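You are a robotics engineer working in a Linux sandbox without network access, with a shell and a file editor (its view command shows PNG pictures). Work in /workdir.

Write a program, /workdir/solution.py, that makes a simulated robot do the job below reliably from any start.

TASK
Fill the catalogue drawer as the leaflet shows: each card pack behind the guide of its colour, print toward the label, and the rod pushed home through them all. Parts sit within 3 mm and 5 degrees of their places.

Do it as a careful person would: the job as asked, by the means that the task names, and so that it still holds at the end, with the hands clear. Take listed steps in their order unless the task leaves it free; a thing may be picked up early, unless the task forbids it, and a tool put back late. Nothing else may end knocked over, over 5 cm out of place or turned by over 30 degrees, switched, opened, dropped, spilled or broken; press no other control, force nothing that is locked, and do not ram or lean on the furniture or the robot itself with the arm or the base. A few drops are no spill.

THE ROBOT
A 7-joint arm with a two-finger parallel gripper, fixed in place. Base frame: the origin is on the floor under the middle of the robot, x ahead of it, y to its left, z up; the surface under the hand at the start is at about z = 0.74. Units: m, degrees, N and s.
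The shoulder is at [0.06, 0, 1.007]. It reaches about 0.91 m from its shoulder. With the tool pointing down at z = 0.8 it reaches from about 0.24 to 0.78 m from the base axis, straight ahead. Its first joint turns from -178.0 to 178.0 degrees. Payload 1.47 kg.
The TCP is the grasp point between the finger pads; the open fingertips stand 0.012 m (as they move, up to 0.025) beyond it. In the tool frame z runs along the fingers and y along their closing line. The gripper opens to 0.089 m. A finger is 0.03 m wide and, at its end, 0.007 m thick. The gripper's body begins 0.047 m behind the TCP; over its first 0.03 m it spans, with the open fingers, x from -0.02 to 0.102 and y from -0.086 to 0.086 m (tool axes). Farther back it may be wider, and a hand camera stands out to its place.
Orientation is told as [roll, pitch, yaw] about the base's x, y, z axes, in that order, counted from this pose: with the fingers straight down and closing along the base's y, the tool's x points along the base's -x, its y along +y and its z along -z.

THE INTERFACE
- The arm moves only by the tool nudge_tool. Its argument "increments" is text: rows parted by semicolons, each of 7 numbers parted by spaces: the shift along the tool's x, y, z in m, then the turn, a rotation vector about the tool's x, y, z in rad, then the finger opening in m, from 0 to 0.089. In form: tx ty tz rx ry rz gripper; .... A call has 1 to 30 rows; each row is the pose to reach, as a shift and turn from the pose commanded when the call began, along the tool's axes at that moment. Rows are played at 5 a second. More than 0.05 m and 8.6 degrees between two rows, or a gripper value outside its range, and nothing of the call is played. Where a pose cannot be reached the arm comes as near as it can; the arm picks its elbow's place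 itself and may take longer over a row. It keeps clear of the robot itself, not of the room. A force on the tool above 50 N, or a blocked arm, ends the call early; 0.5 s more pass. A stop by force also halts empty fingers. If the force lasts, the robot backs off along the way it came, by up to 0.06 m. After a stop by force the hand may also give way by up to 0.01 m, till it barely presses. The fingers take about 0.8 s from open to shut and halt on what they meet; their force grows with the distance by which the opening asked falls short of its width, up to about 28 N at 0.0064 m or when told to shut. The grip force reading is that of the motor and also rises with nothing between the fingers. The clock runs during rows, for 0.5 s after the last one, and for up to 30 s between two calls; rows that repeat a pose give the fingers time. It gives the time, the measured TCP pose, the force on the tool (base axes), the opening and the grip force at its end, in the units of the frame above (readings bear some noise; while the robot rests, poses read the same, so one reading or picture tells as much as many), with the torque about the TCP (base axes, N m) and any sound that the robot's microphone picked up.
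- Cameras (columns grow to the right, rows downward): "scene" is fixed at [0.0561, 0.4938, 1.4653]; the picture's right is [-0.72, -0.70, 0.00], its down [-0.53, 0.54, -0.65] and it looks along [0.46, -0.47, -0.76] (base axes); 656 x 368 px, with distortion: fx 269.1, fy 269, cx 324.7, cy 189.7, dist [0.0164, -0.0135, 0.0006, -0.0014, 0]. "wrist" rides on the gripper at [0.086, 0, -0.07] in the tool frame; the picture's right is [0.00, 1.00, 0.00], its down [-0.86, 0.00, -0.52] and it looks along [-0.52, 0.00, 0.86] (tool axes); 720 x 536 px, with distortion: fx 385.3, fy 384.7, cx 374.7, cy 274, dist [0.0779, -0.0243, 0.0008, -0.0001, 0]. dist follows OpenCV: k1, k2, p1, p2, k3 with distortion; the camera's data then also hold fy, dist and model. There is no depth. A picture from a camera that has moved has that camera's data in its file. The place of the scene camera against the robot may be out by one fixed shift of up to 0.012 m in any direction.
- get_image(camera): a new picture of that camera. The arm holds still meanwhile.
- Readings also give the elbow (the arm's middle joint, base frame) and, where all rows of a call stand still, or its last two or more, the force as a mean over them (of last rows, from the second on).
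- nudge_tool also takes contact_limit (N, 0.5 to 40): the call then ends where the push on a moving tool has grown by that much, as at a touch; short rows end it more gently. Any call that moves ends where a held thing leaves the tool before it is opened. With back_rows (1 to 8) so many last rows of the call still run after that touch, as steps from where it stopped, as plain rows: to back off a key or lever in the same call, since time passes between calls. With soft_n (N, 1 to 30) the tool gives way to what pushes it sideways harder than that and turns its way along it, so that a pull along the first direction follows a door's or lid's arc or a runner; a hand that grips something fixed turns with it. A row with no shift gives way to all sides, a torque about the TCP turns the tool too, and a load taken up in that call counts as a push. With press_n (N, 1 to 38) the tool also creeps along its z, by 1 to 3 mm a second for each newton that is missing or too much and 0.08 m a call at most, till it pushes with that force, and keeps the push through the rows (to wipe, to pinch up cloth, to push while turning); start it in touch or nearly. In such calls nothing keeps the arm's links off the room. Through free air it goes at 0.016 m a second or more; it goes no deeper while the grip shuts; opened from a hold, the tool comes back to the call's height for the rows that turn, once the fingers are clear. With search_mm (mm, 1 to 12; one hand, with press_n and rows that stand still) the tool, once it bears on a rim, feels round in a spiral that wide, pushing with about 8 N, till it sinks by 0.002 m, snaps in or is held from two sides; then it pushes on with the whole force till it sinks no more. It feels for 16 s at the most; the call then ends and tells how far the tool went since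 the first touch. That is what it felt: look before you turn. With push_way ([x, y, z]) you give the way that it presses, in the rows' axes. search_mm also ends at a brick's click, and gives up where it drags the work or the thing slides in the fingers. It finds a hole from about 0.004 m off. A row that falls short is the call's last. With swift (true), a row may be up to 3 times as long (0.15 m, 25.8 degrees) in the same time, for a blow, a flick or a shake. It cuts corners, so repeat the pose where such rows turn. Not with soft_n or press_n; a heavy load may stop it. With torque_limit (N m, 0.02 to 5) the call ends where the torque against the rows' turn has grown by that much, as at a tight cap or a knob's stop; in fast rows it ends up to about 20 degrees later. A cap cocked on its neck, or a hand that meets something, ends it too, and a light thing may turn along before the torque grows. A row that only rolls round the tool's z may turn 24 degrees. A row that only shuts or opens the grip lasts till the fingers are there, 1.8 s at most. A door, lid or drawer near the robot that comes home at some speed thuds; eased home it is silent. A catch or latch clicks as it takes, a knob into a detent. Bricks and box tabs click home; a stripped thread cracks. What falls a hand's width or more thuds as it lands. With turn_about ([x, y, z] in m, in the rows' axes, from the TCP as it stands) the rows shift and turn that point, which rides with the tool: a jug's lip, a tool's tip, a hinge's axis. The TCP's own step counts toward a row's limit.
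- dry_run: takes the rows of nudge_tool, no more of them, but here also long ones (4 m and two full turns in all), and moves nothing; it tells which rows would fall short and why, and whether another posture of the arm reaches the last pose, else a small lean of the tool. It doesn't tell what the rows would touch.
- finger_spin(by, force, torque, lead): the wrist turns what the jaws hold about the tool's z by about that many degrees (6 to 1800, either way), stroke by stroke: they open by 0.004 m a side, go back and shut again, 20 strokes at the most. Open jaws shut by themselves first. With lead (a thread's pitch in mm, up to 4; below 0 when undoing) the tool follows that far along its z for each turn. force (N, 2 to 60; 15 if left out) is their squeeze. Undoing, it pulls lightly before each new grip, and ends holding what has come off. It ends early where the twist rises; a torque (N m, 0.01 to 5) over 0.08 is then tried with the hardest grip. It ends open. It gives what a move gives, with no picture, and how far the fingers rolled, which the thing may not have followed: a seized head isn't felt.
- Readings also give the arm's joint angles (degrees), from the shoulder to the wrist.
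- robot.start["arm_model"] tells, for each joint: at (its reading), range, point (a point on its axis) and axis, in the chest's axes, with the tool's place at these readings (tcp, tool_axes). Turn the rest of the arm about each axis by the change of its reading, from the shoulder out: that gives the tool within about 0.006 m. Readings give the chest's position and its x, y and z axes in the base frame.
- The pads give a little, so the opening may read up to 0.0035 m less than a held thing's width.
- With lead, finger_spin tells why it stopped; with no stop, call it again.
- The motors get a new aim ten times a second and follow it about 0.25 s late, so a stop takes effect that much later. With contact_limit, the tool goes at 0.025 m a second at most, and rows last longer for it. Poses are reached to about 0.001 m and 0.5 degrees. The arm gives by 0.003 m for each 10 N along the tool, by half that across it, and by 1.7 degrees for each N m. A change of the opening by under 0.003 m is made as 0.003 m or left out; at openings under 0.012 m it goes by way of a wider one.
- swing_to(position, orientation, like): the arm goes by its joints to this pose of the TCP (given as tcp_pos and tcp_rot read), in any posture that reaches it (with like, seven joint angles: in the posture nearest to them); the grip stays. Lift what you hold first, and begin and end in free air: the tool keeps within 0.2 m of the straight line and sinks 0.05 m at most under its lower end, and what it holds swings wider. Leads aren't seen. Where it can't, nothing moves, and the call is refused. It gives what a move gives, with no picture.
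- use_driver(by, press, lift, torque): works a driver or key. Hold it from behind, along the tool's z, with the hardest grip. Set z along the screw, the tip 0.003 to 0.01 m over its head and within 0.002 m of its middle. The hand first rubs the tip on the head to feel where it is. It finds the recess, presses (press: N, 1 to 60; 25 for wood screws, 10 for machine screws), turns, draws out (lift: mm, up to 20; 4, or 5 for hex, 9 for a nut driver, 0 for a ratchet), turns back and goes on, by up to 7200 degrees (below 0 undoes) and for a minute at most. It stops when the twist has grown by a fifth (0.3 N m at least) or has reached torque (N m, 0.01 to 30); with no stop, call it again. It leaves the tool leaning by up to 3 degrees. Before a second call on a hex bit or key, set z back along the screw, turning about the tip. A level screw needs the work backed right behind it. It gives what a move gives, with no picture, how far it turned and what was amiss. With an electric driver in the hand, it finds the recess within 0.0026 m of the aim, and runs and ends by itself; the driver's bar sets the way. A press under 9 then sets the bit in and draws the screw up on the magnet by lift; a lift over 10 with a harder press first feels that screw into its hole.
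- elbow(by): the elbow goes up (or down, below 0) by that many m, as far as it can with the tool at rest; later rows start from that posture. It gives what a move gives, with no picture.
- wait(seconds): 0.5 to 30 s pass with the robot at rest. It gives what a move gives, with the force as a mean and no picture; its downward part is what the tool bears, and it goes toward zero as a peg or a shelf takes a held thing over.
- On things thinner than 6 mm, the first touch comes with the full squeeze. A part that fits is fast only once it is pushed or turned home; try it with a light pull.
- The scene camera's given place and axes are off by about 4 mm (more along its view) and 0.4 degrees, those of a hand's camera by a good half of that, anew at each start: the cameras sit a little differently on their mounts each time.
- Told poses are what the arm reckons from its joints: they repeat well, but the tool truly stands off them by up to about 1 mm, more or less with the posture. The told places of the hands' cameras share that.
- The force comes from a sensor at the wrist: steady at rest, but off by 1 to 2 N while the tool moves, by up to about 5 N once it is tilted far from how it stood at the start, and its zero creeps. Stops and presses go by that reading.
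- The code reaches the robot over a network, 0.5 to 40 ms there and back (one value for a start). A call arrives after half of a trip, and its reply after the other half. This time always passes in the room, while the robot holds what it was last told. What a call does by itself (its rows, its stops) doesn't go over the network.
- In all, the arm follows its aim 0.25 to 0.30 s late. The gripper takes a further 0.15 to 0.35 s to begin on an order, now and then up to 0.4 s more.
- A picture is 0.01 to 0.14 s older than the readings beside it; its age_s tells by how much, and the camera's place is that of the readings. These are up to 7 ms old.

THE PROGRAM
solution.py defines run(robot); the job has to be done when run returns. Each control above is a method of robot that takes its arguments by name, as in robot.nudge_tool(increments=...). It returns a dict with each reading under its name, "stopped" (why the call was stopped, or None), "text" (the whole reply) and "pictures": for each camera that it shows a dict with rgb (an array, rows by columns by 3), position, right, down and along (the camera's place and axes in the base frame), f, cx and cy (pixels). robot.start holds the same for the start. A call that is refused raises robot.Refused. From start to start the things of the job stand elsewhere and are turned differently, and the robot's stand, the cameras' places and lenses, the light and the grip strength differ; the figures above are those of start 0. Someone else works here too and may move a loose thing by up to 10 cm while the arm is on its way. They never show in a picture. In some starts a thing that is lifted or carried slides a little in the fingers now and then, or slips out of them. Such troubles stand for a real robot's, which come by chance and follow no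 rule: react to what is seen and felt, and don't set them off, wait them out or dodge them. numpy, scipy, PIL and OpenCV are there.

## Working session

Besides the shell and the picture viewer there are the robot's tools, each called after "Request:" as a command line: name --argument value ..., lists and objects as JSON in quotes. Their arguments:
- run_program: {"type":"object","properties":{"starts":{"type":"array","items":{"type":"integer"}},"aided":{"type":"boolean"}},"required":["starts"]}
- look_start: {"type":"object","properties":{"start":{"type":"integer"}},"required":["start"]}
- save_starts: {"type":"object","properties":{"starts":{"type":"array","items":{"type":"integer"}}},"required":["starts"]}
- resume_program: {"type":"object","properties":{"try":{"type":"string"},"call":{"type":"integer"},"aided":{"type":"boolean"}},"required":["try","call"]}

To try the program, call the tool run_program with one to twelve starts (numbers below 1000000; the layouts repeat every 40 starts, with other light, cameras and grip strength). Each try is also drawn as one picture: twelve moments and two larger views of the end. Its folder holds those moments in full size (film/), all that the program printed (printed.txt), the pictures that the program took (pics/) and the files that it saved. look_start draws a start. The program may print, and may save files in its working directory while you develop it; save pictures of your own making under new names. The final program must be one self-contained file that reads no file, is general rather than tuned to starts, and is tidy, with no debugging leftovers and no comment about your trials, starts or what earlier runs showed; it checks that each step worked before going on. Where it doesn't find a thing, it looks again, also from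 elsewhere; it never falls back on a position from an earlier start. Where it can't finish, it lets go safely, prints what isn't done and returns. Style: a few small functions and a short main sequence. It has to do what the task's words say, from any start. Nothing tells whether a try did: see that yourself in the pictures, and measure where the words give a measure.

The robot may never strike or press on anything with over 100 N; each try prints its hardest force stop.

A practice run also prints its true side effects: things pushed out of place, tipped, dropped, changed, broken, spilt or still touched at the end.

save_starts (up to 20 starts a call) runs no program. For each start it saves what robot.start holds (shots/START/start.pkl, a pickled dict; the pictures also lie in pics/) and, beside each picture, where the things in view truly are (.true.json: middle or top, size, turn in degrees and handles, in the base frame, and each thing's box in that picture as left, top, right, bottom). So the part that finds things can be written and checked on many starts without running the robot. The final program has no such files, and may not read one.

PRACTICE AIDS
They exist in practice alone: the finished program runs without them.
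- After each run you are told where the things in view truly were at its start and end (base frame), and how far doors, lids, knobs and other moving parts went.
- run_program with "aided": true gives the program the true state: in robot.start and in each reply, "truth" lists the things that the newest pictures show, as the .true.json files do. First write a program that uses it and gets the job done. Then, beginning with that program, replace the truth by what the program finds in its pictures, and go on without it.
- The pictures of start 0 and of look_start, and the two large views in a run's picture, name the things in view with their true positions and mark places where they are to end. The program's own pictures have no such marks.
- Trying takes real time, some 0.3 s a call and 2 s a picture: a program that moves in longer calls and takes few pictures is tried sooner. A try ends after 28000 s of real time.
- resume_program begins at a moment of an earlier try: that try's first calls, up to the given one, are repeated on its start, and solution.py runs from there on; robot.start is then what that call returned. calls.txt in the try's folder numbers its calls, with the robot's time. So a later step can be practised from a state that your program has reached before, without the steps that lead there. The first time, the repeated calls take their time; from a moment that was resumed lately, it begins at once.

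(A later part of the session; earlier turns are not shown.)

```bash
cd /workdir; ls; ls src; wc -l src/*.py; cat src/build.py; cat tmp/sum.sh
```

```text
pics
runs
shots
solution.py
src
start0
tmp
a_core.py
b_find.py
build.py
c_arm.py
d_job.py
e_parts.py
f_rod.py
g_room.py
h_lost.py
m_main.py
  316 src/a_core.py
  132 src/b_find.py
   12 src/build.py
  168 src/c_arm.py
  141 src/d_job.py
  222 src/e_parts.py
  109 src/f_rod.py
  118 src/g_room.py
  346 src/h_lost.py
  123 src/m_main.py
 1687 total
import sys,re
final='final' in sys.argv
extra=[a for a in sys.argv[1:] if a.endswith('.py')]
out=''
import glob
for f in sorted(glob.glob('/workdir/src/[a-y]_*.py'))+extra:
    s=open(f).read()
    s=re.sub(r'^from [a-z]_\w+ import \*\n','',s,flags=re.M)
    out+=s.strip('\n')+'\n\n\n'
if final: out=''.join(l for l in out.splitlines(True) if not l.rstrip().endswith('# dbg'))
out=re.sub(r'\n{4,}','\n\n\n',out).rstrip('\n')+'\n'
open('/workdir/solution.py','w').write(out); compile(out,'solution','exec'); print(len(out.splitlines()),'lines')
#!/bin/bash
# usage: sum.sh batch maxlines start...
b=$1; n=$2; shift 2
for s in "$@"; do echo "== $s"; awk '/LOCATED/{l=1} / grip \[/{if(l){sub(/.* grip/,"GRIP"); sub(/ t .*/,""); print}; l=0; next} /CAUGHT|DROPPED|PRESSED|LOCATED|REGRASP|SET DOWN|NUDGE|gripped 7|AGAIN|FORCED|beside -?[24]|corner [A-Za-z]* -?0.45|ROD|WAIT|FAILED|PUSH/' /workdir/runs/${b}_start$s/log.txt | sed 's/ chest.*//; s/  */ /g; s/forced release//; s/SET DOWN.*\[.* \(-\?[0-9.]*\) \?\] \[.*/down \1/; s/\(\[\| \)\(-\?[0-9]\{2,3\}\|-\?[1-9]\|-0\)\.[0-9]\?/\1\2/g; s/\[ /[/g; s/ \+\]/]/g; s/  */ /g' | cut -c1-78 | awk '/^(FORCED|DROPPED|AGAIN|NUDGE|PRESSED|ROD|WAIT|FAILED|PUSH)/{printf "\n%s",$0; f=/^FORCED/; next} /^CAUGHT/{if(f) printf " | C %s",$NF; else printf "\n%s",$0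; f=0; next} {sub(/LOCATED [a-z]*( guide| pack)?/,"LOC"); printf " | %s",$0}' | grep -v "^AGAIN drawer 0.[0-9]* \[-\?[01]" | head -$n; done
```

```bash
cd /workdir/src; cat a_core.py b_find.py
```

```text
import contextlib
import functools
import itertools

import cv2
import numpy as np
from scipy import fft
from scipy.optimize import linear_sum_assignment
from scipy.spatial.transform import Rotation

# Lengths are in mm and angles in degrees. A box is (x0, x1, y0, y1, z0, z1) in its thing's frame.
TABLE = 740.0
SLOTS = -90 + 32 * np.arange(7)
DRAWER = [(-144.5, -134, -73.5, 73.5, 0, 66), (-134, 108, 67.5, 73.5, 0, 66), (-134, 108, -73.5, -67.5, 0, 66),
          (108, 126, -78, 78, 0, 94), (-134, 108, -67.5, 67.5, 0, 14),
          *((x - 1.3, x + 1.3, y - 0.15, y + 0.15, 18, 54) for x in SLOTS for y in (-63.3, 63.3))]
RIBS_AND_PULL = [(-134, 108, 63.5, 67.5, 14, 64), (-134, 108, -67.5, -63.5, 14, 64), (126, 145, -3, 3, 43, 58)]
CONTENTS = [(-134, 108, -67, 67, 14, 108)]
PACK = [(-12, 12, -62.5, 62.5, 0, 75)]
FOLLOWER = [(-7, 7, -62.5, 62.5, 0, 78)]
GUIDE = [(-1, 1, -67, 67, 0, 75)]
PACK_STAND = [(-108, 108, -72, 72, 0, 18)]
GUIDE_STAND = [(-126, 126, -75.5, 75.5, 0, 26)]
ROD = [(-272, 0, -2.4, 2.4, -0.3, 0.3), (0, 20, -9, 9, -0.3, 0.3)]
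REST = [(-228, -9, -20, 20, 0, 6), (-228, -216, -20, 20, 6, 29), (-21, -9, -20, 20, 6, 29)]
LEAFLET = [(-210, 210, 12 * i, 170, 20 * i, 20 * i + 27) for i in range(13)]

# The leaflet's order, from the back of the drawer to its label, with the place of each guide's tab.
TABS = {'white': -42, 'purple': 42, 'orange': 0, 'blue': -42, 'yellow': 42, 'green': 0, 'red': -42}
# The red, green and blue of each part, up to the light's strength and cast.
PACKS = {'white pack': (95, 94, 92), 'purple pack': (80, 71, 85), 'orange pack': (96, 80, 61),
         'blue pack': (72, 79, 89), 'yellow pack': (95, 90, 64), 'green pack': (74, 84, 71),
         'red pack': (91, 65, 60), 'follower': (66, 51, 45)}
GUIDES = {'white guide': (73, 68, 64), 'purple guide': (52, 43, 57), 'orange guide': (75, 55, 35),
          'blue guide': (39, 45, 59), 'yellow guide': (81, 72, 37), 'green guide': (39, 52, 39),
          'red guide': (64, 39, 37)}
IN_THE_OPEN = {'white guide': (87, 84, 81), 'purple guide': (60, 48, 66), 'orange guide': (90, 64, 40),
               'blue guide': (46, 56, 71), 'yellow guide': (87, 78, 37), 'green guide': (56, 74, 56),
               'red guide': (82, 47, 44), 'rod': (83, 73, 49), **PACKS}
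ON_TABLE = (5, 5, 0, 0, 0, 3)
CARRY, SWING = 185, 245
CAMERA = (86, 0, -70, -31.1, 0, 90)
CROSS = np.cross(np.eye(3)[:, None], np.eye(3))
CELL = 4.0
GRID = np.stack(np.meshgrid(np.arange(-300, 1140, CELL), np.arange(-960, 960, CELL)), -1)


# ---------------------------------------------------------------- geometry

def placed(place, turn):
    matrix = np.eye(4)
    matrix[:3, 3], matrix[:3, :3] = place, turn.as_matrix()
    return matrix


def pose(x=0.0, y=0.0, z=0.0, roll=0.0, pitch=0.0, yaw=0.0):
    return placed((x, y, z), Rotation.from_euler('xyz', [roll, pitch, yaw], degrees=True))


# Where a part can stand for a while, in the drawer's frame. A guide is too wide to stand level between the sides.
ON_FRONT = pose(117, 0, 94)
AGAINST_FRONT = [pose(x, 0, 14, pitch=lean) for x, lean in ((72, 23.5), (88.5, 12), (79, 12))]
ASKEW = [AGAINST_FRONT[1] @ pose(0, 25 * side, 30.5, roll=27 * side) for side in (1, -1)]


def inv(matrix):
    return np.linalg.inv(matrix)


def apply(matrix, points):
    return np.asarray(points, float) @ matrix[:3, :3].T + matrix[:3, 3]


def yaw_of(matrix):
    return np.degrees(np.arctan2(matrix[1, 0], matrix[0, 0]))


def wrap(angle):
    return (angle + 180) % 360 - 180


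def azimuth(matrix):
    return np.degrees(np.arctan2(matrix[1, 3], matrix[0, 3]))


def turn_of(matrix):
    return Rotation.from_matrix(matrix[:3, :3])


def angles_of(matrix):
    return turn_of(matrix).as_euler('xyz', degrees=True)


def apart(first, second):
    return np.linalg.norm((first - second)[:3, 3])


def lattice(xs, ys, zs):
    return np.stack(np.meshgrid(xs, ys, zs, indexing='ij'), -1).astype(float)


def cloud(xs, ys, zs):
    return lattice(xs, ys, zs).reshape(-1, 3)


def inside(boxes, points):
    boxes, points = np.asarray(boxes, float), points[..., None, :]
    return ((points > boxes[:, ::2]) & (points < boxes[:, 1::2])).all(-1).any(-1)


def lowest(boxes, frame):
    return frame[2, 3] + (np.reshape(boxes, (-1, 3, 2)) * frame[2, :3, None]).min(2).sum(1).min()


def ranges(boxes, eye, rays):
    """After how many of its lengths each ray from the eye enters one of the boxes."""
    boxes, rays = np.asarray(boxes, float), rays[..., None, :] + 1e-9
    low, high = (boxes[:, ::2] + 0.05 - eye) / rays, (boxes[:, 1::2] - 0.05 - eye) / rays
    enter, leave = np.minimum(low, high).max(-1), np.maximum(low, high).min(-1)
    return np.where((enter < leave) & (leave > 0), enter, np.inf).min(-1)


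def outline(boxes, step=3.0):
    """Points along the outer edges of a body made of boxes, and the direction of the edge at each."""
    points, directions = [], []
    for box in np.reshape(boxes, (-1, 3, 2)).astype(float):
        for a, b, c in ((0, 1, 2), (1, 2, 0), (2, 0, 1)):
            count = int((box[a, 1] - box[a, 0]) / step)
            edge = np.zeros((2, 2, count, 3))
            edge[..., a] = np.linspace(*box[a], 2 * count + 1)[1::2]
            edge[..., b], edge[..., c] = box[b][:, None, None], box[c][:, None]
            edge, axes = edge.reshape(-1, 3), np.eye(3)
            filled = sum(inside(boxes, edge + 0.2 * (i * axes[b] + j * axes[c])) for i in (-1, 1) for j in (-1, 1))
            points.append(edge[filled == 1])
            directions.append(np.tile(axes[a], (len(points[-1]), 1)))
    return np.vstack(points), np.vstack(directions)


class Thing:
    """A rigid thing: its boxes, and its pose on the table or on the thing that carries it."""

    def __init__(self, name, boxes, place, carrier=None, faint=()):
        self.name, self.boxes, self.place, self.carrier, self.faint = name, boxes, place, carrier, faint
        self.colour, self.misses, self.fumbles, self.nudges = None, 0, 0, 0

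    @property
    def solid(self):
        return [*self.boxes, *self.faint]

    @property
    def pose(self):
        return self.place if self.carrier is None else self.carrier.pose @ self.place

    @property
    def size(self):
        return np.ptp(np.reshape(self.boxes[0], (3, 2)), axis=1)

    @property
    def middle(self):
        return apply(self.pose, np.reshape(self.boxes[0], (3, 2)).mean(1))

    def move_to(self, target):
        self.place = target if self.carrier is None else inv(self.carrier.pose) @ target

    def hand_over(self, carrier):
        where, self.carrier = self.pose, carrier
        self.move_to(where)

    def load(self, things):
        return [thing for thing in things if thing.carrier is self]

    def meets(self, boxes, frame, margin):
        """Tells whether boxes at a pose come within a margin of the thing: whether no axis parts them."""
        own, other = (np.reshape(body, (-1, 3, 2)) for body in (self.solid, boxes))
        frame = inv(self.pose) @ frame
        sides = frame[:3, :3].T
        axes = np.concatenate([np.eye(3), sides, *(sides @ CROSS)]).T
        gaps = np.abs((apply(frame, other.mean(2)) - own.mean(2)[:, None]) @ axes)
        spans = (np.ptp(own, axis=2) @ np.abs(axes))[:, None] + np.ptp(other, axis=2) @ np.abs(sides @ axes)
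        return (gaps <= spans / 2 + margin * np.linalg.norm(axes, axis=0) + 1e-6).all(2).any()

    def edges(self, things):
        """The outline of the thing and of what it carries."""
        pieces = [(np.eye(4), *outline(self.boxes))] + [(t.place, *outline(t.boxes)) for t in self.load(things)]
        return (np.vstack([apply(place, points) for place, points, _ in pieces]),
                np.vstack([directions @ place[:3, :3].T for place, _, directions in pieces]))


# ---------------------------------------------------------------- vision

class View:
    """A picture of the wrist camera. The mount is the camera's error on the hand, shared by all views."""

    def __init__(self, picture, mount, opening=89.0):
        self.rgb = cv2.GaussianBlur(np.sqrt(picture['rgb'].astype(np.float32) / 255), (0, 0), 0.8)
        self.told = np.eye(4)
        self.told[:3] = np.column_stack([picture['right'], picture['down'], picture['along'],
                                         1000 * np.array(picture['position'])])
        self.lens, self.mount = picture, mount
        self.free = np.zeros(self.rgb.shape[:2], np.uint8)
        self.free[4:-4, 4:-4] = 1
        for side in (-1, 1):
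            inner, outer = side * (opening / 2 - 3), side * (opening / 2 + 14)
            corners = [(x, y, z) for x in (-18, 18) for y, z in
                       ((inner, 28 - 0.0018 * opening ** 2), (outer, 28 - 0.0018 * opening ** 2),
                        (inner, -35), (outer + side * 22, -35))]
            pixels = self.pixels(apply(inv(pose(*CAMERA)), corners))
            cv2.fillConvexPoly(self.free, cv2.convexHull(pixels.astype(np.int32)), 0)

    @property
    def pose(self):
        return self.told @ pose(*self.mount)

    def pixels(self, local):
        k1, k2, p1, p2, _ = self.lens['dist']
        x, y = (np.clip(local[..., i] / np.maximum(local[..., 2], 1), -1.5, 1.5) for i in (0, 1))
        r = x * x + y * y
        radial = 1 + k1 * r + k2 * r * r
        return np.stack([(x * radial + 2 * p1 * x * y + p2 * (r + 2 * x * x)) * self.lens['f'] + self.lens['cx'],
                         (y * radial + 2 * p2 * x * y + p1 * (r + 2 * y * y)) * self.lens['fy'] + self.lens['cy']], -1)

    def project(self, points):
        return self.pixels(apply(inv(self.pose), points))

    def sample(self, pixels, image=None):
        image = self.rgb if image is None else image
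        grid = np.float32(pixels if pixels.ndim == 3 else pixels[None])
        values = cv2.remap(image, grid[..., 0], grid[..., 1], cv2.INTER_LINEAR)
        return values if pixels.ndim == 3 else values[0]

    def sees(self, points, things):
        seen = self.sample(self.project(points), self.free) > 0
        for thing in things:
            back = inv(thing.pose)
            eye = apply(back, self.pose[:3, 3])
            seen[seen] = ranges(thing.solid, eye, apply(back, points[seen]) - eye) > 1
        return seen


def match_edges(view, points, directions, reach):
    """For points on expected edges: the pixel of the nearby edge in the picture, the normal, and its strength."""
    pixels = view.project(points)
    along = view.project(points + directions) - pixels
    along /= np.linalg.norm(along, axis=1, keepdims=True) + 1e-9
    normal = along[:, ::-1] * [1, -1]
    offsets = np.arange(-reach - 1, reach + 1.1, 0.5)
    line = pixels[:, None] + offsets[:, None] * normal[:, None]
    profile = sum(view.sample(line + shift * along[:, None]) for shift in (-2, -1, 0, 1, 2)) / 5
    slope = np.linalg.norm(profile[:, 2:] - profile[:, :-2], axis=2)
    before, middle, after = slope[:, :-2], slope[:, 1:-1], slope[:, 2:]
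    peaks = np.where((middle >= before) & (middle > after), middle, 0)
    best = np.arange(len(points)), np.argmax(np.sqrt(peaks) / (1 + (offsets[2:-2] / reach) ** 2), axis=1)
    between = 0.25 * (before - after)[best] / np.minimum((before - 2 * middle + after)[best], -1e-6)
    found = pixels + (offsets[2:-2][best[1]] + np.clip(between, -0.25, 0.25))[:, None] * normal
    return found, normal, peaks[best]


def fit(thing, views, things, freedom, reaches=(6, 4, 3, 2, 2), calibrate=False):
    """Moves a thing, with what it carries, until its edges lie on those in the views.

    freedom is how far each of its six coordinates may be off. Returns the share of edges that were found."""
    start, mount = thing.pose, views[0].mount
    points, directions = thing.edges(things)
    spread = np.r_[freedom, np.array([3, 3, 3, 0.3, 0.3, 0.3]) * calibrate]
    free, state, mount_before = np.flatnonzero(spread), np.zeros(12), mount.copy()

    def errors(values):
        frame, camera = start @ pose(*values[:6]), pose(*(mount_before + values[6:]))
        return np.concatenate([((view.pixels(apply(inv(view.told @ camera) @ frame, p)) - found) * normal).sum(1)
                               for view, p, found, normal, _ in matches])

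    for reach in reaches:
        matches, lengthwise, frame = [], [], thing.pose
        for view in views:
            seen = view.sees(apply(frame, points), things)
            if seen.any():
                matches.append((view, points[seen], *match_edges(
                    view, apply(frame, points[seen]), directions[seen] @ frame[:3, :3].T, reach)))
                lengthwise.append(np.abs(directions[seen, 0]) > 0.5)
        if sum(len(match[1]) for match in matches) < 20:
            return 0.0
        strength = np.concatenate([match[4] for match in matches])
        for _ in range(3):
            error = errors(state)
            jacobian = np.column_stack([(errors(state + 0.01 * np.eye(12)[i]) - error) / 0.01 for i in free])
            weight = 0.2 * np.minimum(strength / 0.04, 1) ** 2 / (1 + (error / (0.3 * reach)) ** 2) ** 2
            state[free] -= np.linalg.solve(jacobian.T @ (weight[:, None] * jacobian) + np.diag(spread[free] ** -2.0),
                                           jacobian.T @ (weight * error) + state[free] / spread[free] ** 2)
        thing.move_to(start @ pose(*state[:6]))
        mount[:] = mount_before + state[6:]
    good, lengthwise = (np.abs(errors(state)) < 1.2) & (strength > 0.012), np.concatenate(lengthwise)
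    share = min((good[group].sum() + 10 * good.mean()) / (group.sum() + 10) for group in (lengthwise, ~lengthwise))
    return share * min(len(good) / 30, 1)


def best_fit(thing, views, things, freedom=ON_TABLE, shifts=((0,), (0, 5), (0, -5), (5,), (-5,)), **options):
    """The best of several fits, each begun with another shift, as edges that lie close together can be mixed up."""
    mount = views[0].mount
    start, mount_before, fits = thing.place, mount.copy(), []
    for shift in shifts:
        thing.place, mount[:] = start @ pose(*shift), mount_before
        fits.append((fit(thing, views, things, freedom, **options), thing.place, mount.copy()))
        if fits[-1][0] > 0.85:
            break
    quality, thing.place, mount[:] = max(fits, key=lambda result: result[0] + 0.03 * (result is fits[0]))
    return quality
np.set_printoptions(precision=1, suppress=True, linewidth=200)  # dbg
LOG = []  # dbg
def log(*a): print(*a, file=open('log.txt', 'a' if LOG else 'w')); LOG.append(0)  # dbg
SNAPS = []  # dbg
def snap(tag, arm, desk):  # dbg
    import pickle  # dbg
    SNAPS.append((tag, arm.count, arm.mount.copy(), arm.pose, arm.aim, arm.width, [(t.name, t.boxes, t.pose, 'hand' if t.carrier is arm else t.carrier and desk.things.index(t.carrier), t.faint) for t in desk.things]))  # dbg
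    pickle.dump(SNAPS, open('snaps.pkl', 'wb'))  # dbg
    pickle.dump({t.name: t.colour for t in desk.things}, open('colours.pkl', 'wb'))  # dbg
import warnings; warnings.simplefilter('ignore')  # dbg
from a_core import *


def edge_field(view, pixels):
    """The strength and direction of edges, as complex numbers with twice the angle of the edge's normal."""
    image = view.sample(pixels, cv2.GaussianBlur(view.rgb, (0, 0), 1))
    slope = (cv2.Sobel(image, -1, 1, 0) + 1j * cv2.Sobel(image, -1, 0, 1)) / 8
    field = (slope ** 2).sum(-1)
    return field / (np.abs(field) + 0.025 ** 2)


def whiteness(view, pixels):
    darkest = view.rgb.min(2)
    return np.clip(5 * (view.sample(pixels, darkest) / np.median(darkest) - 1.1), 0, 1)


def top_view(views, height, feature):
    """A feature of the pictures, laid on the level plane at a height and averaged over the views."""
    total, count = 0, 0.5
    points = np.dstack([GRID, np.full(GRID.shape[:2], TABLE + height)])
    for view in views:
        pixels = view.project(points)
        seen = cv2.erode(view.sample(pixels, view.free), np.ones((3, 3)))
        total, count = total + seen * feature(view, pixels), count + seen
    return total / count


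def best_place(layers, allowed, yaws=range(0, 360, 3)):
    """The pose on the table at which the layers, each (map, points, weights, order of the angle), agree best."""
    best, place = -np.inf, None
    spectra = [fft.fft2(np.complex64(layer[0])) for layer in layers]
    for yaw in yaws:
        product = 0
        for spectrum, (_, points, weights, order) in zip(spectra, layers):
            kernel = np.zeros(allowed.shape, np.complex64)
            columns, rows = np.rint(apply(pose(yaw=yaw), points)[:, :2] / CELL).astype(int).T
            np.add.at(kernel, (rows, columns), weights * np.exp(1j * order * np.radians(yaw)))
            product = product + spectrum * fft.fft2(kernel).conj()
        score = np.where(allowed, fft.ifft2(product).real, -np.inf)
        peak = np.unravel_index(np.argmax(score), score.shape)
        if score[peak] > best:
            best, place = score[peak], pose(*GRID[peak], TABLE, yaw=yaw)
    return place


def search(thing, views, things, *where):
    """Finds a thing, with what it carries, by its level edges."""
    points, directions = thing.edges(things)
    heights = np.where(np.abs(directions[:, 2]) < 0.5, 4 * np.round(points[:, 2] / 4), 0)
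    levels = [heights == h for h in np.unique(heights) if h > 7 and np.sum(heights == h) > 40]
    weights = -(directions[:, 0] + 1j * directions[:, 1]) ** 2 / np.sum(levels)
    layers = [(top_view(views, points[on, 2].mean(), edge_field), points[on], weights[on], 2) for on in levels]
    thing.move_to(best_place(layers, *where))
    fit(thing, views, things, ON_TABLE, reaches=(8, 6, 4))
    return best_fit(thing, views, things)


def near(place, radius):
    return np.linalg.norm(GRID - place[:2, 3], axis=2) < radius


def find_leaflet(views, allowed):
    points = cloud(range(-228, 229, 4), range(-16, 32, 4), 0)
    paper = (np.abs(points[:, 0]) < 210) & (points[:, 1] >= 0)
    weights = np.where(paper, 1 / paper.sum(), -1 / (~paper).sum())
    return best_place([(top_view(views, 10, whiteness), points, weights, 0)], allowed)


def colour_of(part, views, things):
    box = part.boxes[0]
    across, heights = ((-1.2, 1.2), (64, 68, 72)) if box[1] < 2 else ((-3, 0, 3), box[5] + 0.1)
    points = apply(part.pose, cloud(across, range(-56, 57, 8), heights))
    samples = [view.sample(view.project(points))[view.sees(points, things)] for view in views]
    return np.median(np.vstack([np.ones(3), *samples]), axis=0)


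def print_contrast(pack, side, views, things):
    """How strongly a title stands out on one face of a pack, in each view that shows the face well."""
    patch = lattice(12.2 * side, side * np.arange(-54, -10), np.arange(53, 74))[0]
    points, contrasts = apply(pack.pose, patch), []
    for view in views:
        eye = apply(inv(pack.pose), view.pose[:3, 3]) - (0, 0, 60)
        if side * eye[0] > 0.3 * np.linalg.norm(eye) and view.sees(points.reshape(-1, 3), things).all():
            face = view.sample(view.project(points)).mean(2)
            ink = (face[:, :4].max(1) + face[:, -4:].max(1)) / 2 - face[:, 6:-6].mean(1)
            contrasts.append(ink.mean() / face.mean())
    return contrasts


def name_parts(parts, views, things, palette):
    """Gives each part the name and shape that go with its colour. Returns the worst colour error."""
    colours = [colour_of(part, views, things) for part in parts]
    ratios = np.log(colours)[:, None] - np.log(list(palette.values()))
    ratios -= ratios.mean((0, 1))
    errors = np.linalg.norm(ratios - 0.7 * ratios.mean(2, keepdims=True), axis=2)
    rows, columns = linear_sum_assignment(errors)
    for part, colour, column in zip(parts, colours, columns):
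        part.name, part.colour = list(palette)[column], colour
        if part.name == 'follower':
            part.boxes = FOLLOWER
    return errors[rows, columns].max()


def turn_round(parts):
    for part in parts:
        part.place = part.place @ pose(yaw=180)


def face_packs(stand, views, things):
    """Turns the parts of a pack stand so that their x axes point out of the printed faces."""
    packs = [part for part in stand.load(things) if part.name != 'follower']
    front, back = (np.median([c for pack in packs for c in print_contrast(pack, side, views, things)] or [0.02])
                   for side in (1, -1))
    log('print', round(front, 3), round(back, 3))  # dbg
    if back > front:
        turn_round(stand.load(things))


def tab_shows(guide, turn, views, things):
    """The share of a tab's upper edge that the views show, with the guide turned by so much."""
    rim = Thing('tab', [(*guide.boxes[1][:4], 93.5, 94)], guide.pose @ pose(yaw=turn))
    return fit(rim, views, [thing for thing in things if thing is not guide], (1, 0, 0, 0, 0, 0), (3, 2))


def face_guides(stand, views, things):
    """Adds the tabs, and turns the guides so that their tabs are on the sides that the leaflet shows."""
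    guides = stand.load(things)
    for guide in guides:
        middle = TABS[guide.name.split()[0]]
        guide.boxes = GUIDE + [(-1, 1, middle - 22.5, middle + 22.5, 75, 94)]
    if sum(tab_shows(guide, 180, views, []) - tab_shows(guide, 0, views, []) for guide in guides) > 0:
        turn_round(guides)
```

```bash
cd /workdir/src; cat c_arm.py d_job.py
```

```text
from b_find import *


# ---------------------------------------------------------------- the arm

class Failed(Exception):
    """A step that didn't work."""


class Dropped(Failed):
    """What the fingers held has left them."""


def fingertips(x, y, z, heading, lean):
    """The tool's pose with the fingertips at a point, the camera toward the heading, and the fingers leaning that way."""
    return pose(x, y, z, 0, 180 + lean, 180 + heading) @ pose(z=-25)


def heading_of(tool):
    """The tool's heading, counted so that the last joint stays within its range."""
    return azimuth(tool) + wrap(np.degrees(np.arctan2(tool[0, 1], -tool[1, 1])) - azimuth(tool))


def between(start, end, step):
    """Poses along the straight way from one pose of the tool to another."""
    first, last = heading_of(start), heading_of(end)
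    rest = [turn_of(pose(yaw=-h) @ p) for h, p in ((first, start), (last, end))]
    turn, shift = (rest[1] * rest[0].inv()).as_rotvec(), (end - start)[:3, 3]
    count = int(max(np.linalg.norm(shift) / step, (abs(last - first) + np.degrees(np.linalg.norm(turn))) / 8)) + 1
    path = []
    for share in np.arange(1, count + 1) / count:
        path.append(pose(*start[:3, 3] + share * shift, yaw=first + share * (last - first)))
        path[-1][:3, :3] = path[-1][:3, :3] @ (Rotation.from_rotvec(share * turn) * rest[0]).as_matrix()
    return path


def raised(tool, height):
    """The same pose, lifted until the fingertips are at least that high over the table."""
    return pose(z=max(TABLE + height - apply(tool, (0, 0, 25))[2], 0)) @ tool


def backed(tool, distance):
    """The same pose, drawn back upward in the plane between the fingers."""
    up = (0, 0, 1) - tool[2, 1] * tool[:3, 1]
    return pose(*distance * up / np.linalg.norm(up)) @ tool


def drawn_in(tool):
    """The same pose, shifted to where the wrist is well within the arm's reach."""
    wrist = apply(tool, (0, 0, -250))[:2]
    return pose(*wrist * (450 / np.linalg.norm(wrist) - 1)) @ tool


class Arm:
    def __init__(self, robot):
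        self.robot, self.state, self.mount = robot, robot.start, np.zeros(6)
        self.aim, self.opening, self.held = self.pose, 89.0, 0.0
        self.model = {key: np.array(value, float) for key, value in robot.start['arm_model'].items()}

    @property
    def pose(self):
        return pose(*1000 * np.array(self.state['tcp_pos']), *self.state['tcp_rot']) @ pose(pitch=180)

    @property
    def width(self):
        return 1000 * self.state['width']

    def forward(self, angles):
        """The tool's place and axes at these joint angles, and a point and the axis of each joint."""
        turns = Rotation.from_rotvec(self.model['axis'] * (angles - self.model['at'])[:, None], degrees=True)
        turn, shift, points, axes = np.eye(3), np.array(self.state['chest position']), [], []
        for joint, point, axis in zip(turns.as_matrix(), self.model['point'], self.model['axis']):
            points.append(turn @ point + shift)
            axes.append(turn @ axis)
            turn, shift = turn @ joint, shift + turn @ (point - joint @ point)
        return turn @ self.model['tcp'] + shift, turn @ self.model['tool_axes'].T, np.array(points), np.array(axes)

    def posture(self, tool):
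        """Joint angles for a pose of the tool, with the elbow up and a little reach to spare; None if there are none."""
        goal = apply(pose(yaw=azimuth(tool)), (8, 0, 0)) + tool[:3, 3]
        angles = np.array([azimuth(tool), 10, 0, 110, 0, 70, azimuth(tool) - heading_of(tool)])
        for _ in range(30):
            place, turn, points, axes = self.forward(angles)
            error = np.r_[goal / 1000 - place, 0.3 * Rotation.from_matrix(tool[:3, :3] @ turn.T).as_rotvec()]
            if np.linalg.norm(error) < 0.001:
                return angles
            jacobian = np.vstack([np.cross(axes, place - points).T, 0.3 * axes.T]) * (1, 1, 0, 1, 1, 1, 1)
            change = np.degrees(jacobian.T @ np.linalg.solve(jacobian @ jacobian.T + 1e-4 * np.eye(6), error))
            angles = np.clip(angles + change * min(1, 25 / np.abs(change).max()), *(self.model['range'] + (7, -7)).T)
        return None

    def reaches(self, *tools):
        return all(self.posture(tool) is not None for tool in tools)

    def play(self, path, **options):
        """Follows a list of poses. Returns False if the arm was stopped or fell short."""
        for first in range(0, len(path), 30):
            steps = [inv(self.aim) @ tool for tool in path[first:first + 30]]
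            rows = [(*step[:3, 3] / 1000, *turn_of(step).as_rotvec(), self.opening / 1000) for step in steps]
            self.state = self.robot.nudge_tool(
                increments=';'.join(' '.join(f'{value:.6f}' for value in row) for row in rows), **options)
            self.aim = self.aim @ steps[-1]
            if self.held and self.width < (self.held + self.opening) / 2:
                log('DROPPED', str(self.state['stopped'])[:18], self.pose[:3, 3], self.state['time_s'], self.state['text'].splitlines()[-2][:14])  # dbg
                self.aim, self.held = self.pose, 0.0
                raise Dropped('a part slipped out of the fingers')
            if self.state['stopped'] or apart(self.aim, self.pose) > 8:
                log('  stop', str(self.state['stopped'])[11:34], (self.aim - self.pose)[:3, 3], self.state['force'])  # dbg
                self.aim = self.pose
                return False
        return True

    def move(self, *goals, step=40, **options):
        legs = zip((self.aim,) + goals, goals)
        return self.play([tool for start, end in legs for tool in between(start, end, step)], **options)

    def lifted(self, tool, height):
        """The same pose lifted to a height, or nearly so at the end of the arm's reach."""
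        options = [raised(tool, z) for z in range(height, min(height, CARRY) - 25, -12)]
        return next(filter(self.reaches, options), options[0])

    def travel(self, goal, height=CARRY):
        """Goes to a pose in free air by way of a safe height, and brings the elbow up again if it has strayed."""
        above = self.lifted(goal, height)
        arrived = self.move(self.lifted(self.aim, height), above) or \
            self.move(drawn_in(raised(self.aim, height)), drawn_in(above), above)
        like = self.posture(above)
        if like is not None and (not arrived or abs(self.state['joint angles'][2]) > 20):
            log('  swing', arrived, self.state['joint angles'], like)  # dbg
            with contextlib.suppress(self.robot.Refused):
                self.state = self.robot.swing_to(position=(above[:3, 3] / 1000).tolist(), like=like.tolist(),
                                                 orientation=angles_of(above @ pose(pitch=180)).tolist())
                self.aim = above
        if not self.move(goal):
            raise Failed('the arm could not get there')
        drift = (self.pose - self.aim)[:3, 3]
        if np.linalg.norm(drift) > 1.2:
            self.aim = pose(*0.7 * drift) @ self.aim

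    def grip(self, opening):
        self.opening, self.held = opening, 0.0
        self.play([self.aim] * 3)
        self.held = self.width if self.width > opening + 1 else 0.0

    def take(self, thing, grip, width):
        """Shuts the fingers at a grip on a thing, lightly if on its edges. Tells whether they hold its width."""
        self.grip(width - 3 if width > 70 else 0)
        log('   gripped', round(self.width, 1), self.state['gripper_force'], self.state['force'])  # dbg
        if not self.held or abs(self.width - width) > 1.5 + width / 30:
            return False
        error = inv(self.pose) @ thing.pose @ grip
        thing.carrier, thing.place = self, pose(error[0, 3], 0, error[2, 3], pitch=angles_of(error)[1]) @ inv(grip)
        return True

    def picture(self):
        self.count = getattr(self, 'count', 0) + 1  # dbg
        return View(self.robot.get_image(camera='wrist')['pictures']['wrist'], self.mount, self.width)

    def look(self, point, heading=None, distance=330, slant=0):
        """Takes a picture of a point from above, or at a slant from the side of the heading."""
        heading = azimuth(pose(*point)) if heading is None else heading
        for lean in sorted((28, 20, 10, 0, 40, 50), key=lambda lean: abs(24 - slant - lean)):
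            camera = pose(*point, 0, 180 + lean, 180 + heading) @ pose(0, 0, 0, *CAMERA[3:]) @ pose(z=-distance)
            if self.reaches(camera @ inv(pose(*CAMERA))):
                self.opening = self.opening if self.held else 89.0
                self.travel(camera @ inv(pose(*CAMERA)), SWING)
                return [self.picture()]
        return []
from c_arm import *

# The hand's body in the tool's frame, and the lengths of a finger with its thickness there.
HAND = [(-20, 20, -70, 70, -77, -47), (20, 104, -45, 45, -90, -47), (-48, 48, -48, 48, -295, -100)]
FINGER = {(8, 25): 7, (-22, 8): 14, (-32, -22): 17.5, (-42, -32): 24.5, (-64, -42): 42}


def shortening(opening):
    """How much the fingers draw back as they open."""
    return np.interp(opening, (40, 60, 75, 89), (0, 3.6, 7.7, 13))


def clear(tool, opening, things, but=None):
    """Tells whether the hand is clear of the table and the things at this pose."""
    fingers = [(-15, 15, *sorted((side * opening / 2, side * (opening / 2 + thickness))), *length - shortening(opening))
               for side in (-1, 1) for length, thickness in FINGER.items()]
    close = [thing for thing in things if apart(thing.pose, tool) < 450]
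    return lowest(HAND, tool) > TABLE + 10 and lowest(fingers, tool) > TABLE and not any(
        thing is not but and thing.meets(fingers, tool, 1.5) or thing.meets(HAND, tool, 5) for thing in close)


# ---------------------------------------------------------------- finding things

class Desk:
    """What is known about the things on the table."""

    def __init__(self):
        self.drawer = Thing('drawer', DRAWER, pose(), faint=RIBS_AND_PULL)
        self.rest = Thing('rod rest', REST, pose())
        self.rod = Thing('rod', ROD, pose(z=32), self.rest)
        self.leaflet = Thing('leaflet', LEAFLET, pose())
        self.stands, self.things = [], [self.drawer, self.rest, self.rod]
        for name, base, part, count, pitch in [('guide stand', GUIDE_STAND, GUIDE, 7, 36)] + \
                2 * [('pack stand', PACK_STAND, PACK, 4, 56)]:
            stand = Thing(name, base, pose())
            self.stands.append(stand)
            self.things += [stand] + [Thing('part', part, pose(pitch * (slot - (count - 1) / 2), 0, 6), stand)
                                      for slot in range(count)]

    def part(self, name):
        return next(thing for thing in self.things if thing.name == name)

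    def without(self, part):
        return [thing for thing in self.things if thing is not part]

    def depth_on_table(self, point):
        """How far a point lies within the area that the things span, which is sure to be table."""
        corners = np.vstack([apply(thing.pose, outline(thing.boxes[:1])[0])
                             for thing in (self.drawer, self.rest, self.leaflet, *self.stands)])
        return cv2.pointPolygonTest(cv2.convexHull(np.float32(corners[:, :2])), point[:2].tolist(), True)


def sweep(arm, azimuths, radius):
    if azimuth(arm.pose) > np.mean(azimuths):
        azimuths = azimuths[::-1]
    return [view for angle in azimuths
            for view in arm.look(apply(pose(yaw=angle), (radius, 0, TABLE)), distance=520)]


def close_views(arm, thing):
    """Pictures of a thing from both its ends, and for the drawer with the hand turned both ways."""
    if thing.name == 'rod rest':
        return arm.look(apply(thing.pose, (-120, 0, 30)))
    views = []
    for side in (-1, 1):
        point = apply(thing.pose, (side * {'pack stand': 110, 'guide stand': 70}.get(thing.name, 0), 0, 60))
        views += arm.look(point, azimuth(thing.pose) + side * 65 * (thing.name == 'drawer'), distance=300)
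    return views


def survey(arm, views):
    """Finds everything in the views and in closer ones. Returns None if something isn't found."""
    desk, free = Desk(), np.ones(GRID.shape[:2], bool)
    for thing in [desk.drawer, *desk.stands, desk.rest]:
        family = [thing] + thing.load(desk.things)
        search(thing, views, family, free & near(desk.drawer.pose, 450) if thing is desk.rest else free)
        close = close_views(arm, thing)
        views += close
        search(thing, views, family, free & near(thing.pose, 150 if thing is not desk.rest else 300))
        best_fit(thing, views, family, reaches=(8, 6, 4, 3, 2, 2), calibrate=thing is desk.drawer)
        quality = best_fit(thing, close, family) if close else 0
        log(thing.name, round(quality, 2), thing.pose[:2, 3], round(yaw_of(thing.pose), 1), arm.mount)  # dbg
        if quality < 0.4:
            return None
        free &= ~near(thing.pose, 100)
    guide_stand, *pack_stands = desk.stands
    worst = max(name_parts(guide_stand.load(desk.things), views, desk.things, GUIDES),
                name_parts([p for stand in pack_stands for p in stand.load(desk.things)], views, desk.things, PACKS))
    log('colours', worst, [t.name for t in desk.things if t.carrier])  # dbg
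    if worst > 0.25:
        return None
    face_guides(guide_stand, views, desk.things)
    for stand in pack_stands:
        face_packs(stand, views, desk.things)
    desk.leaflet.move_to(find_leaflet(views, near(desk.drawer.pose, 380)))
    log('leaflet', desk.leaflet.pose[:2, 3], yaw_of(desk.leaflet.pose))  # dbg
    desk.things.append(desk.leaflet)
    return desk


def find_everything(arm):
    views = [arm.picture()]
    arm.travel(fingertips(*arm.pose[:2, 3], TABLE + 330, azimuth(arm.pose), 0), height=330)
    arm.robot.elbow(by=0.2)
    for azimuths, radius in (((-50, -25, 0, 25, 50), 600), ((-85, -62, -37, -12, 12, 37, 62, 85), 680),
                             ((-75, -50, -25, 0, 25, 50, 75), 520)):
        views += sweep(arm, azimuths, radius)
        desk = survey(arm, views)
        if desk:
            return desk
        views = []
    raise Failed('the things of the job were not found')


def stands_still(arm, desk, thing, view):
    """Fits a thing on the table to a new picture. If it has been moved, finds it anew and returns False."""
    before = thing.pose
    quality = best_fit(thing, [view], desk.things)
    log('  ', thing.name, round(quality, 2), (inv(before) @ thing.pose)[:2, 3], round(yaw_of(inv(before) @ thing.pose), 1))  # dbg
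    if quality > 0.48 and apart(before, thing.pose) < 4:
        return True
    thing.move_to(before)
    find_again(arm, desk, thing)
    return apart(before, thing.pose) < 2 and abs(yaw_of(inv(before) @ thing.pose)) < 1


def search_near(thing, views, things, place):
    return search(thing, views, things, near(place, 150), yaw_of(place) + np.arange(-60, 61, 3)) if views else 0


def find_again(arm, desk, thing):
    """Looks for a thing round the place where it stood, if need be from several sides."""
    before, views = thing.pose, []
    for x, y in ((0, 0), (-90, -60), (90, -60), (0, 90)):
        views += arm.look(apply(before, (x, y, 60)), distance=360)
        quality = search_near(thing, views, desk.things, before)
        log('AGAIN', thing.name, round(quality, 2), (inv(before) @ thing.pose)[:2, 3], round(yaw_of(inv(before) @ thing.pose), 1))  # dbg
        snap('again', arm, desk)  # dbg
        if quality > 0.6 - 0.05 * len(views):
            return
    raise Failed(f'the {thing.name} was not found again')
```

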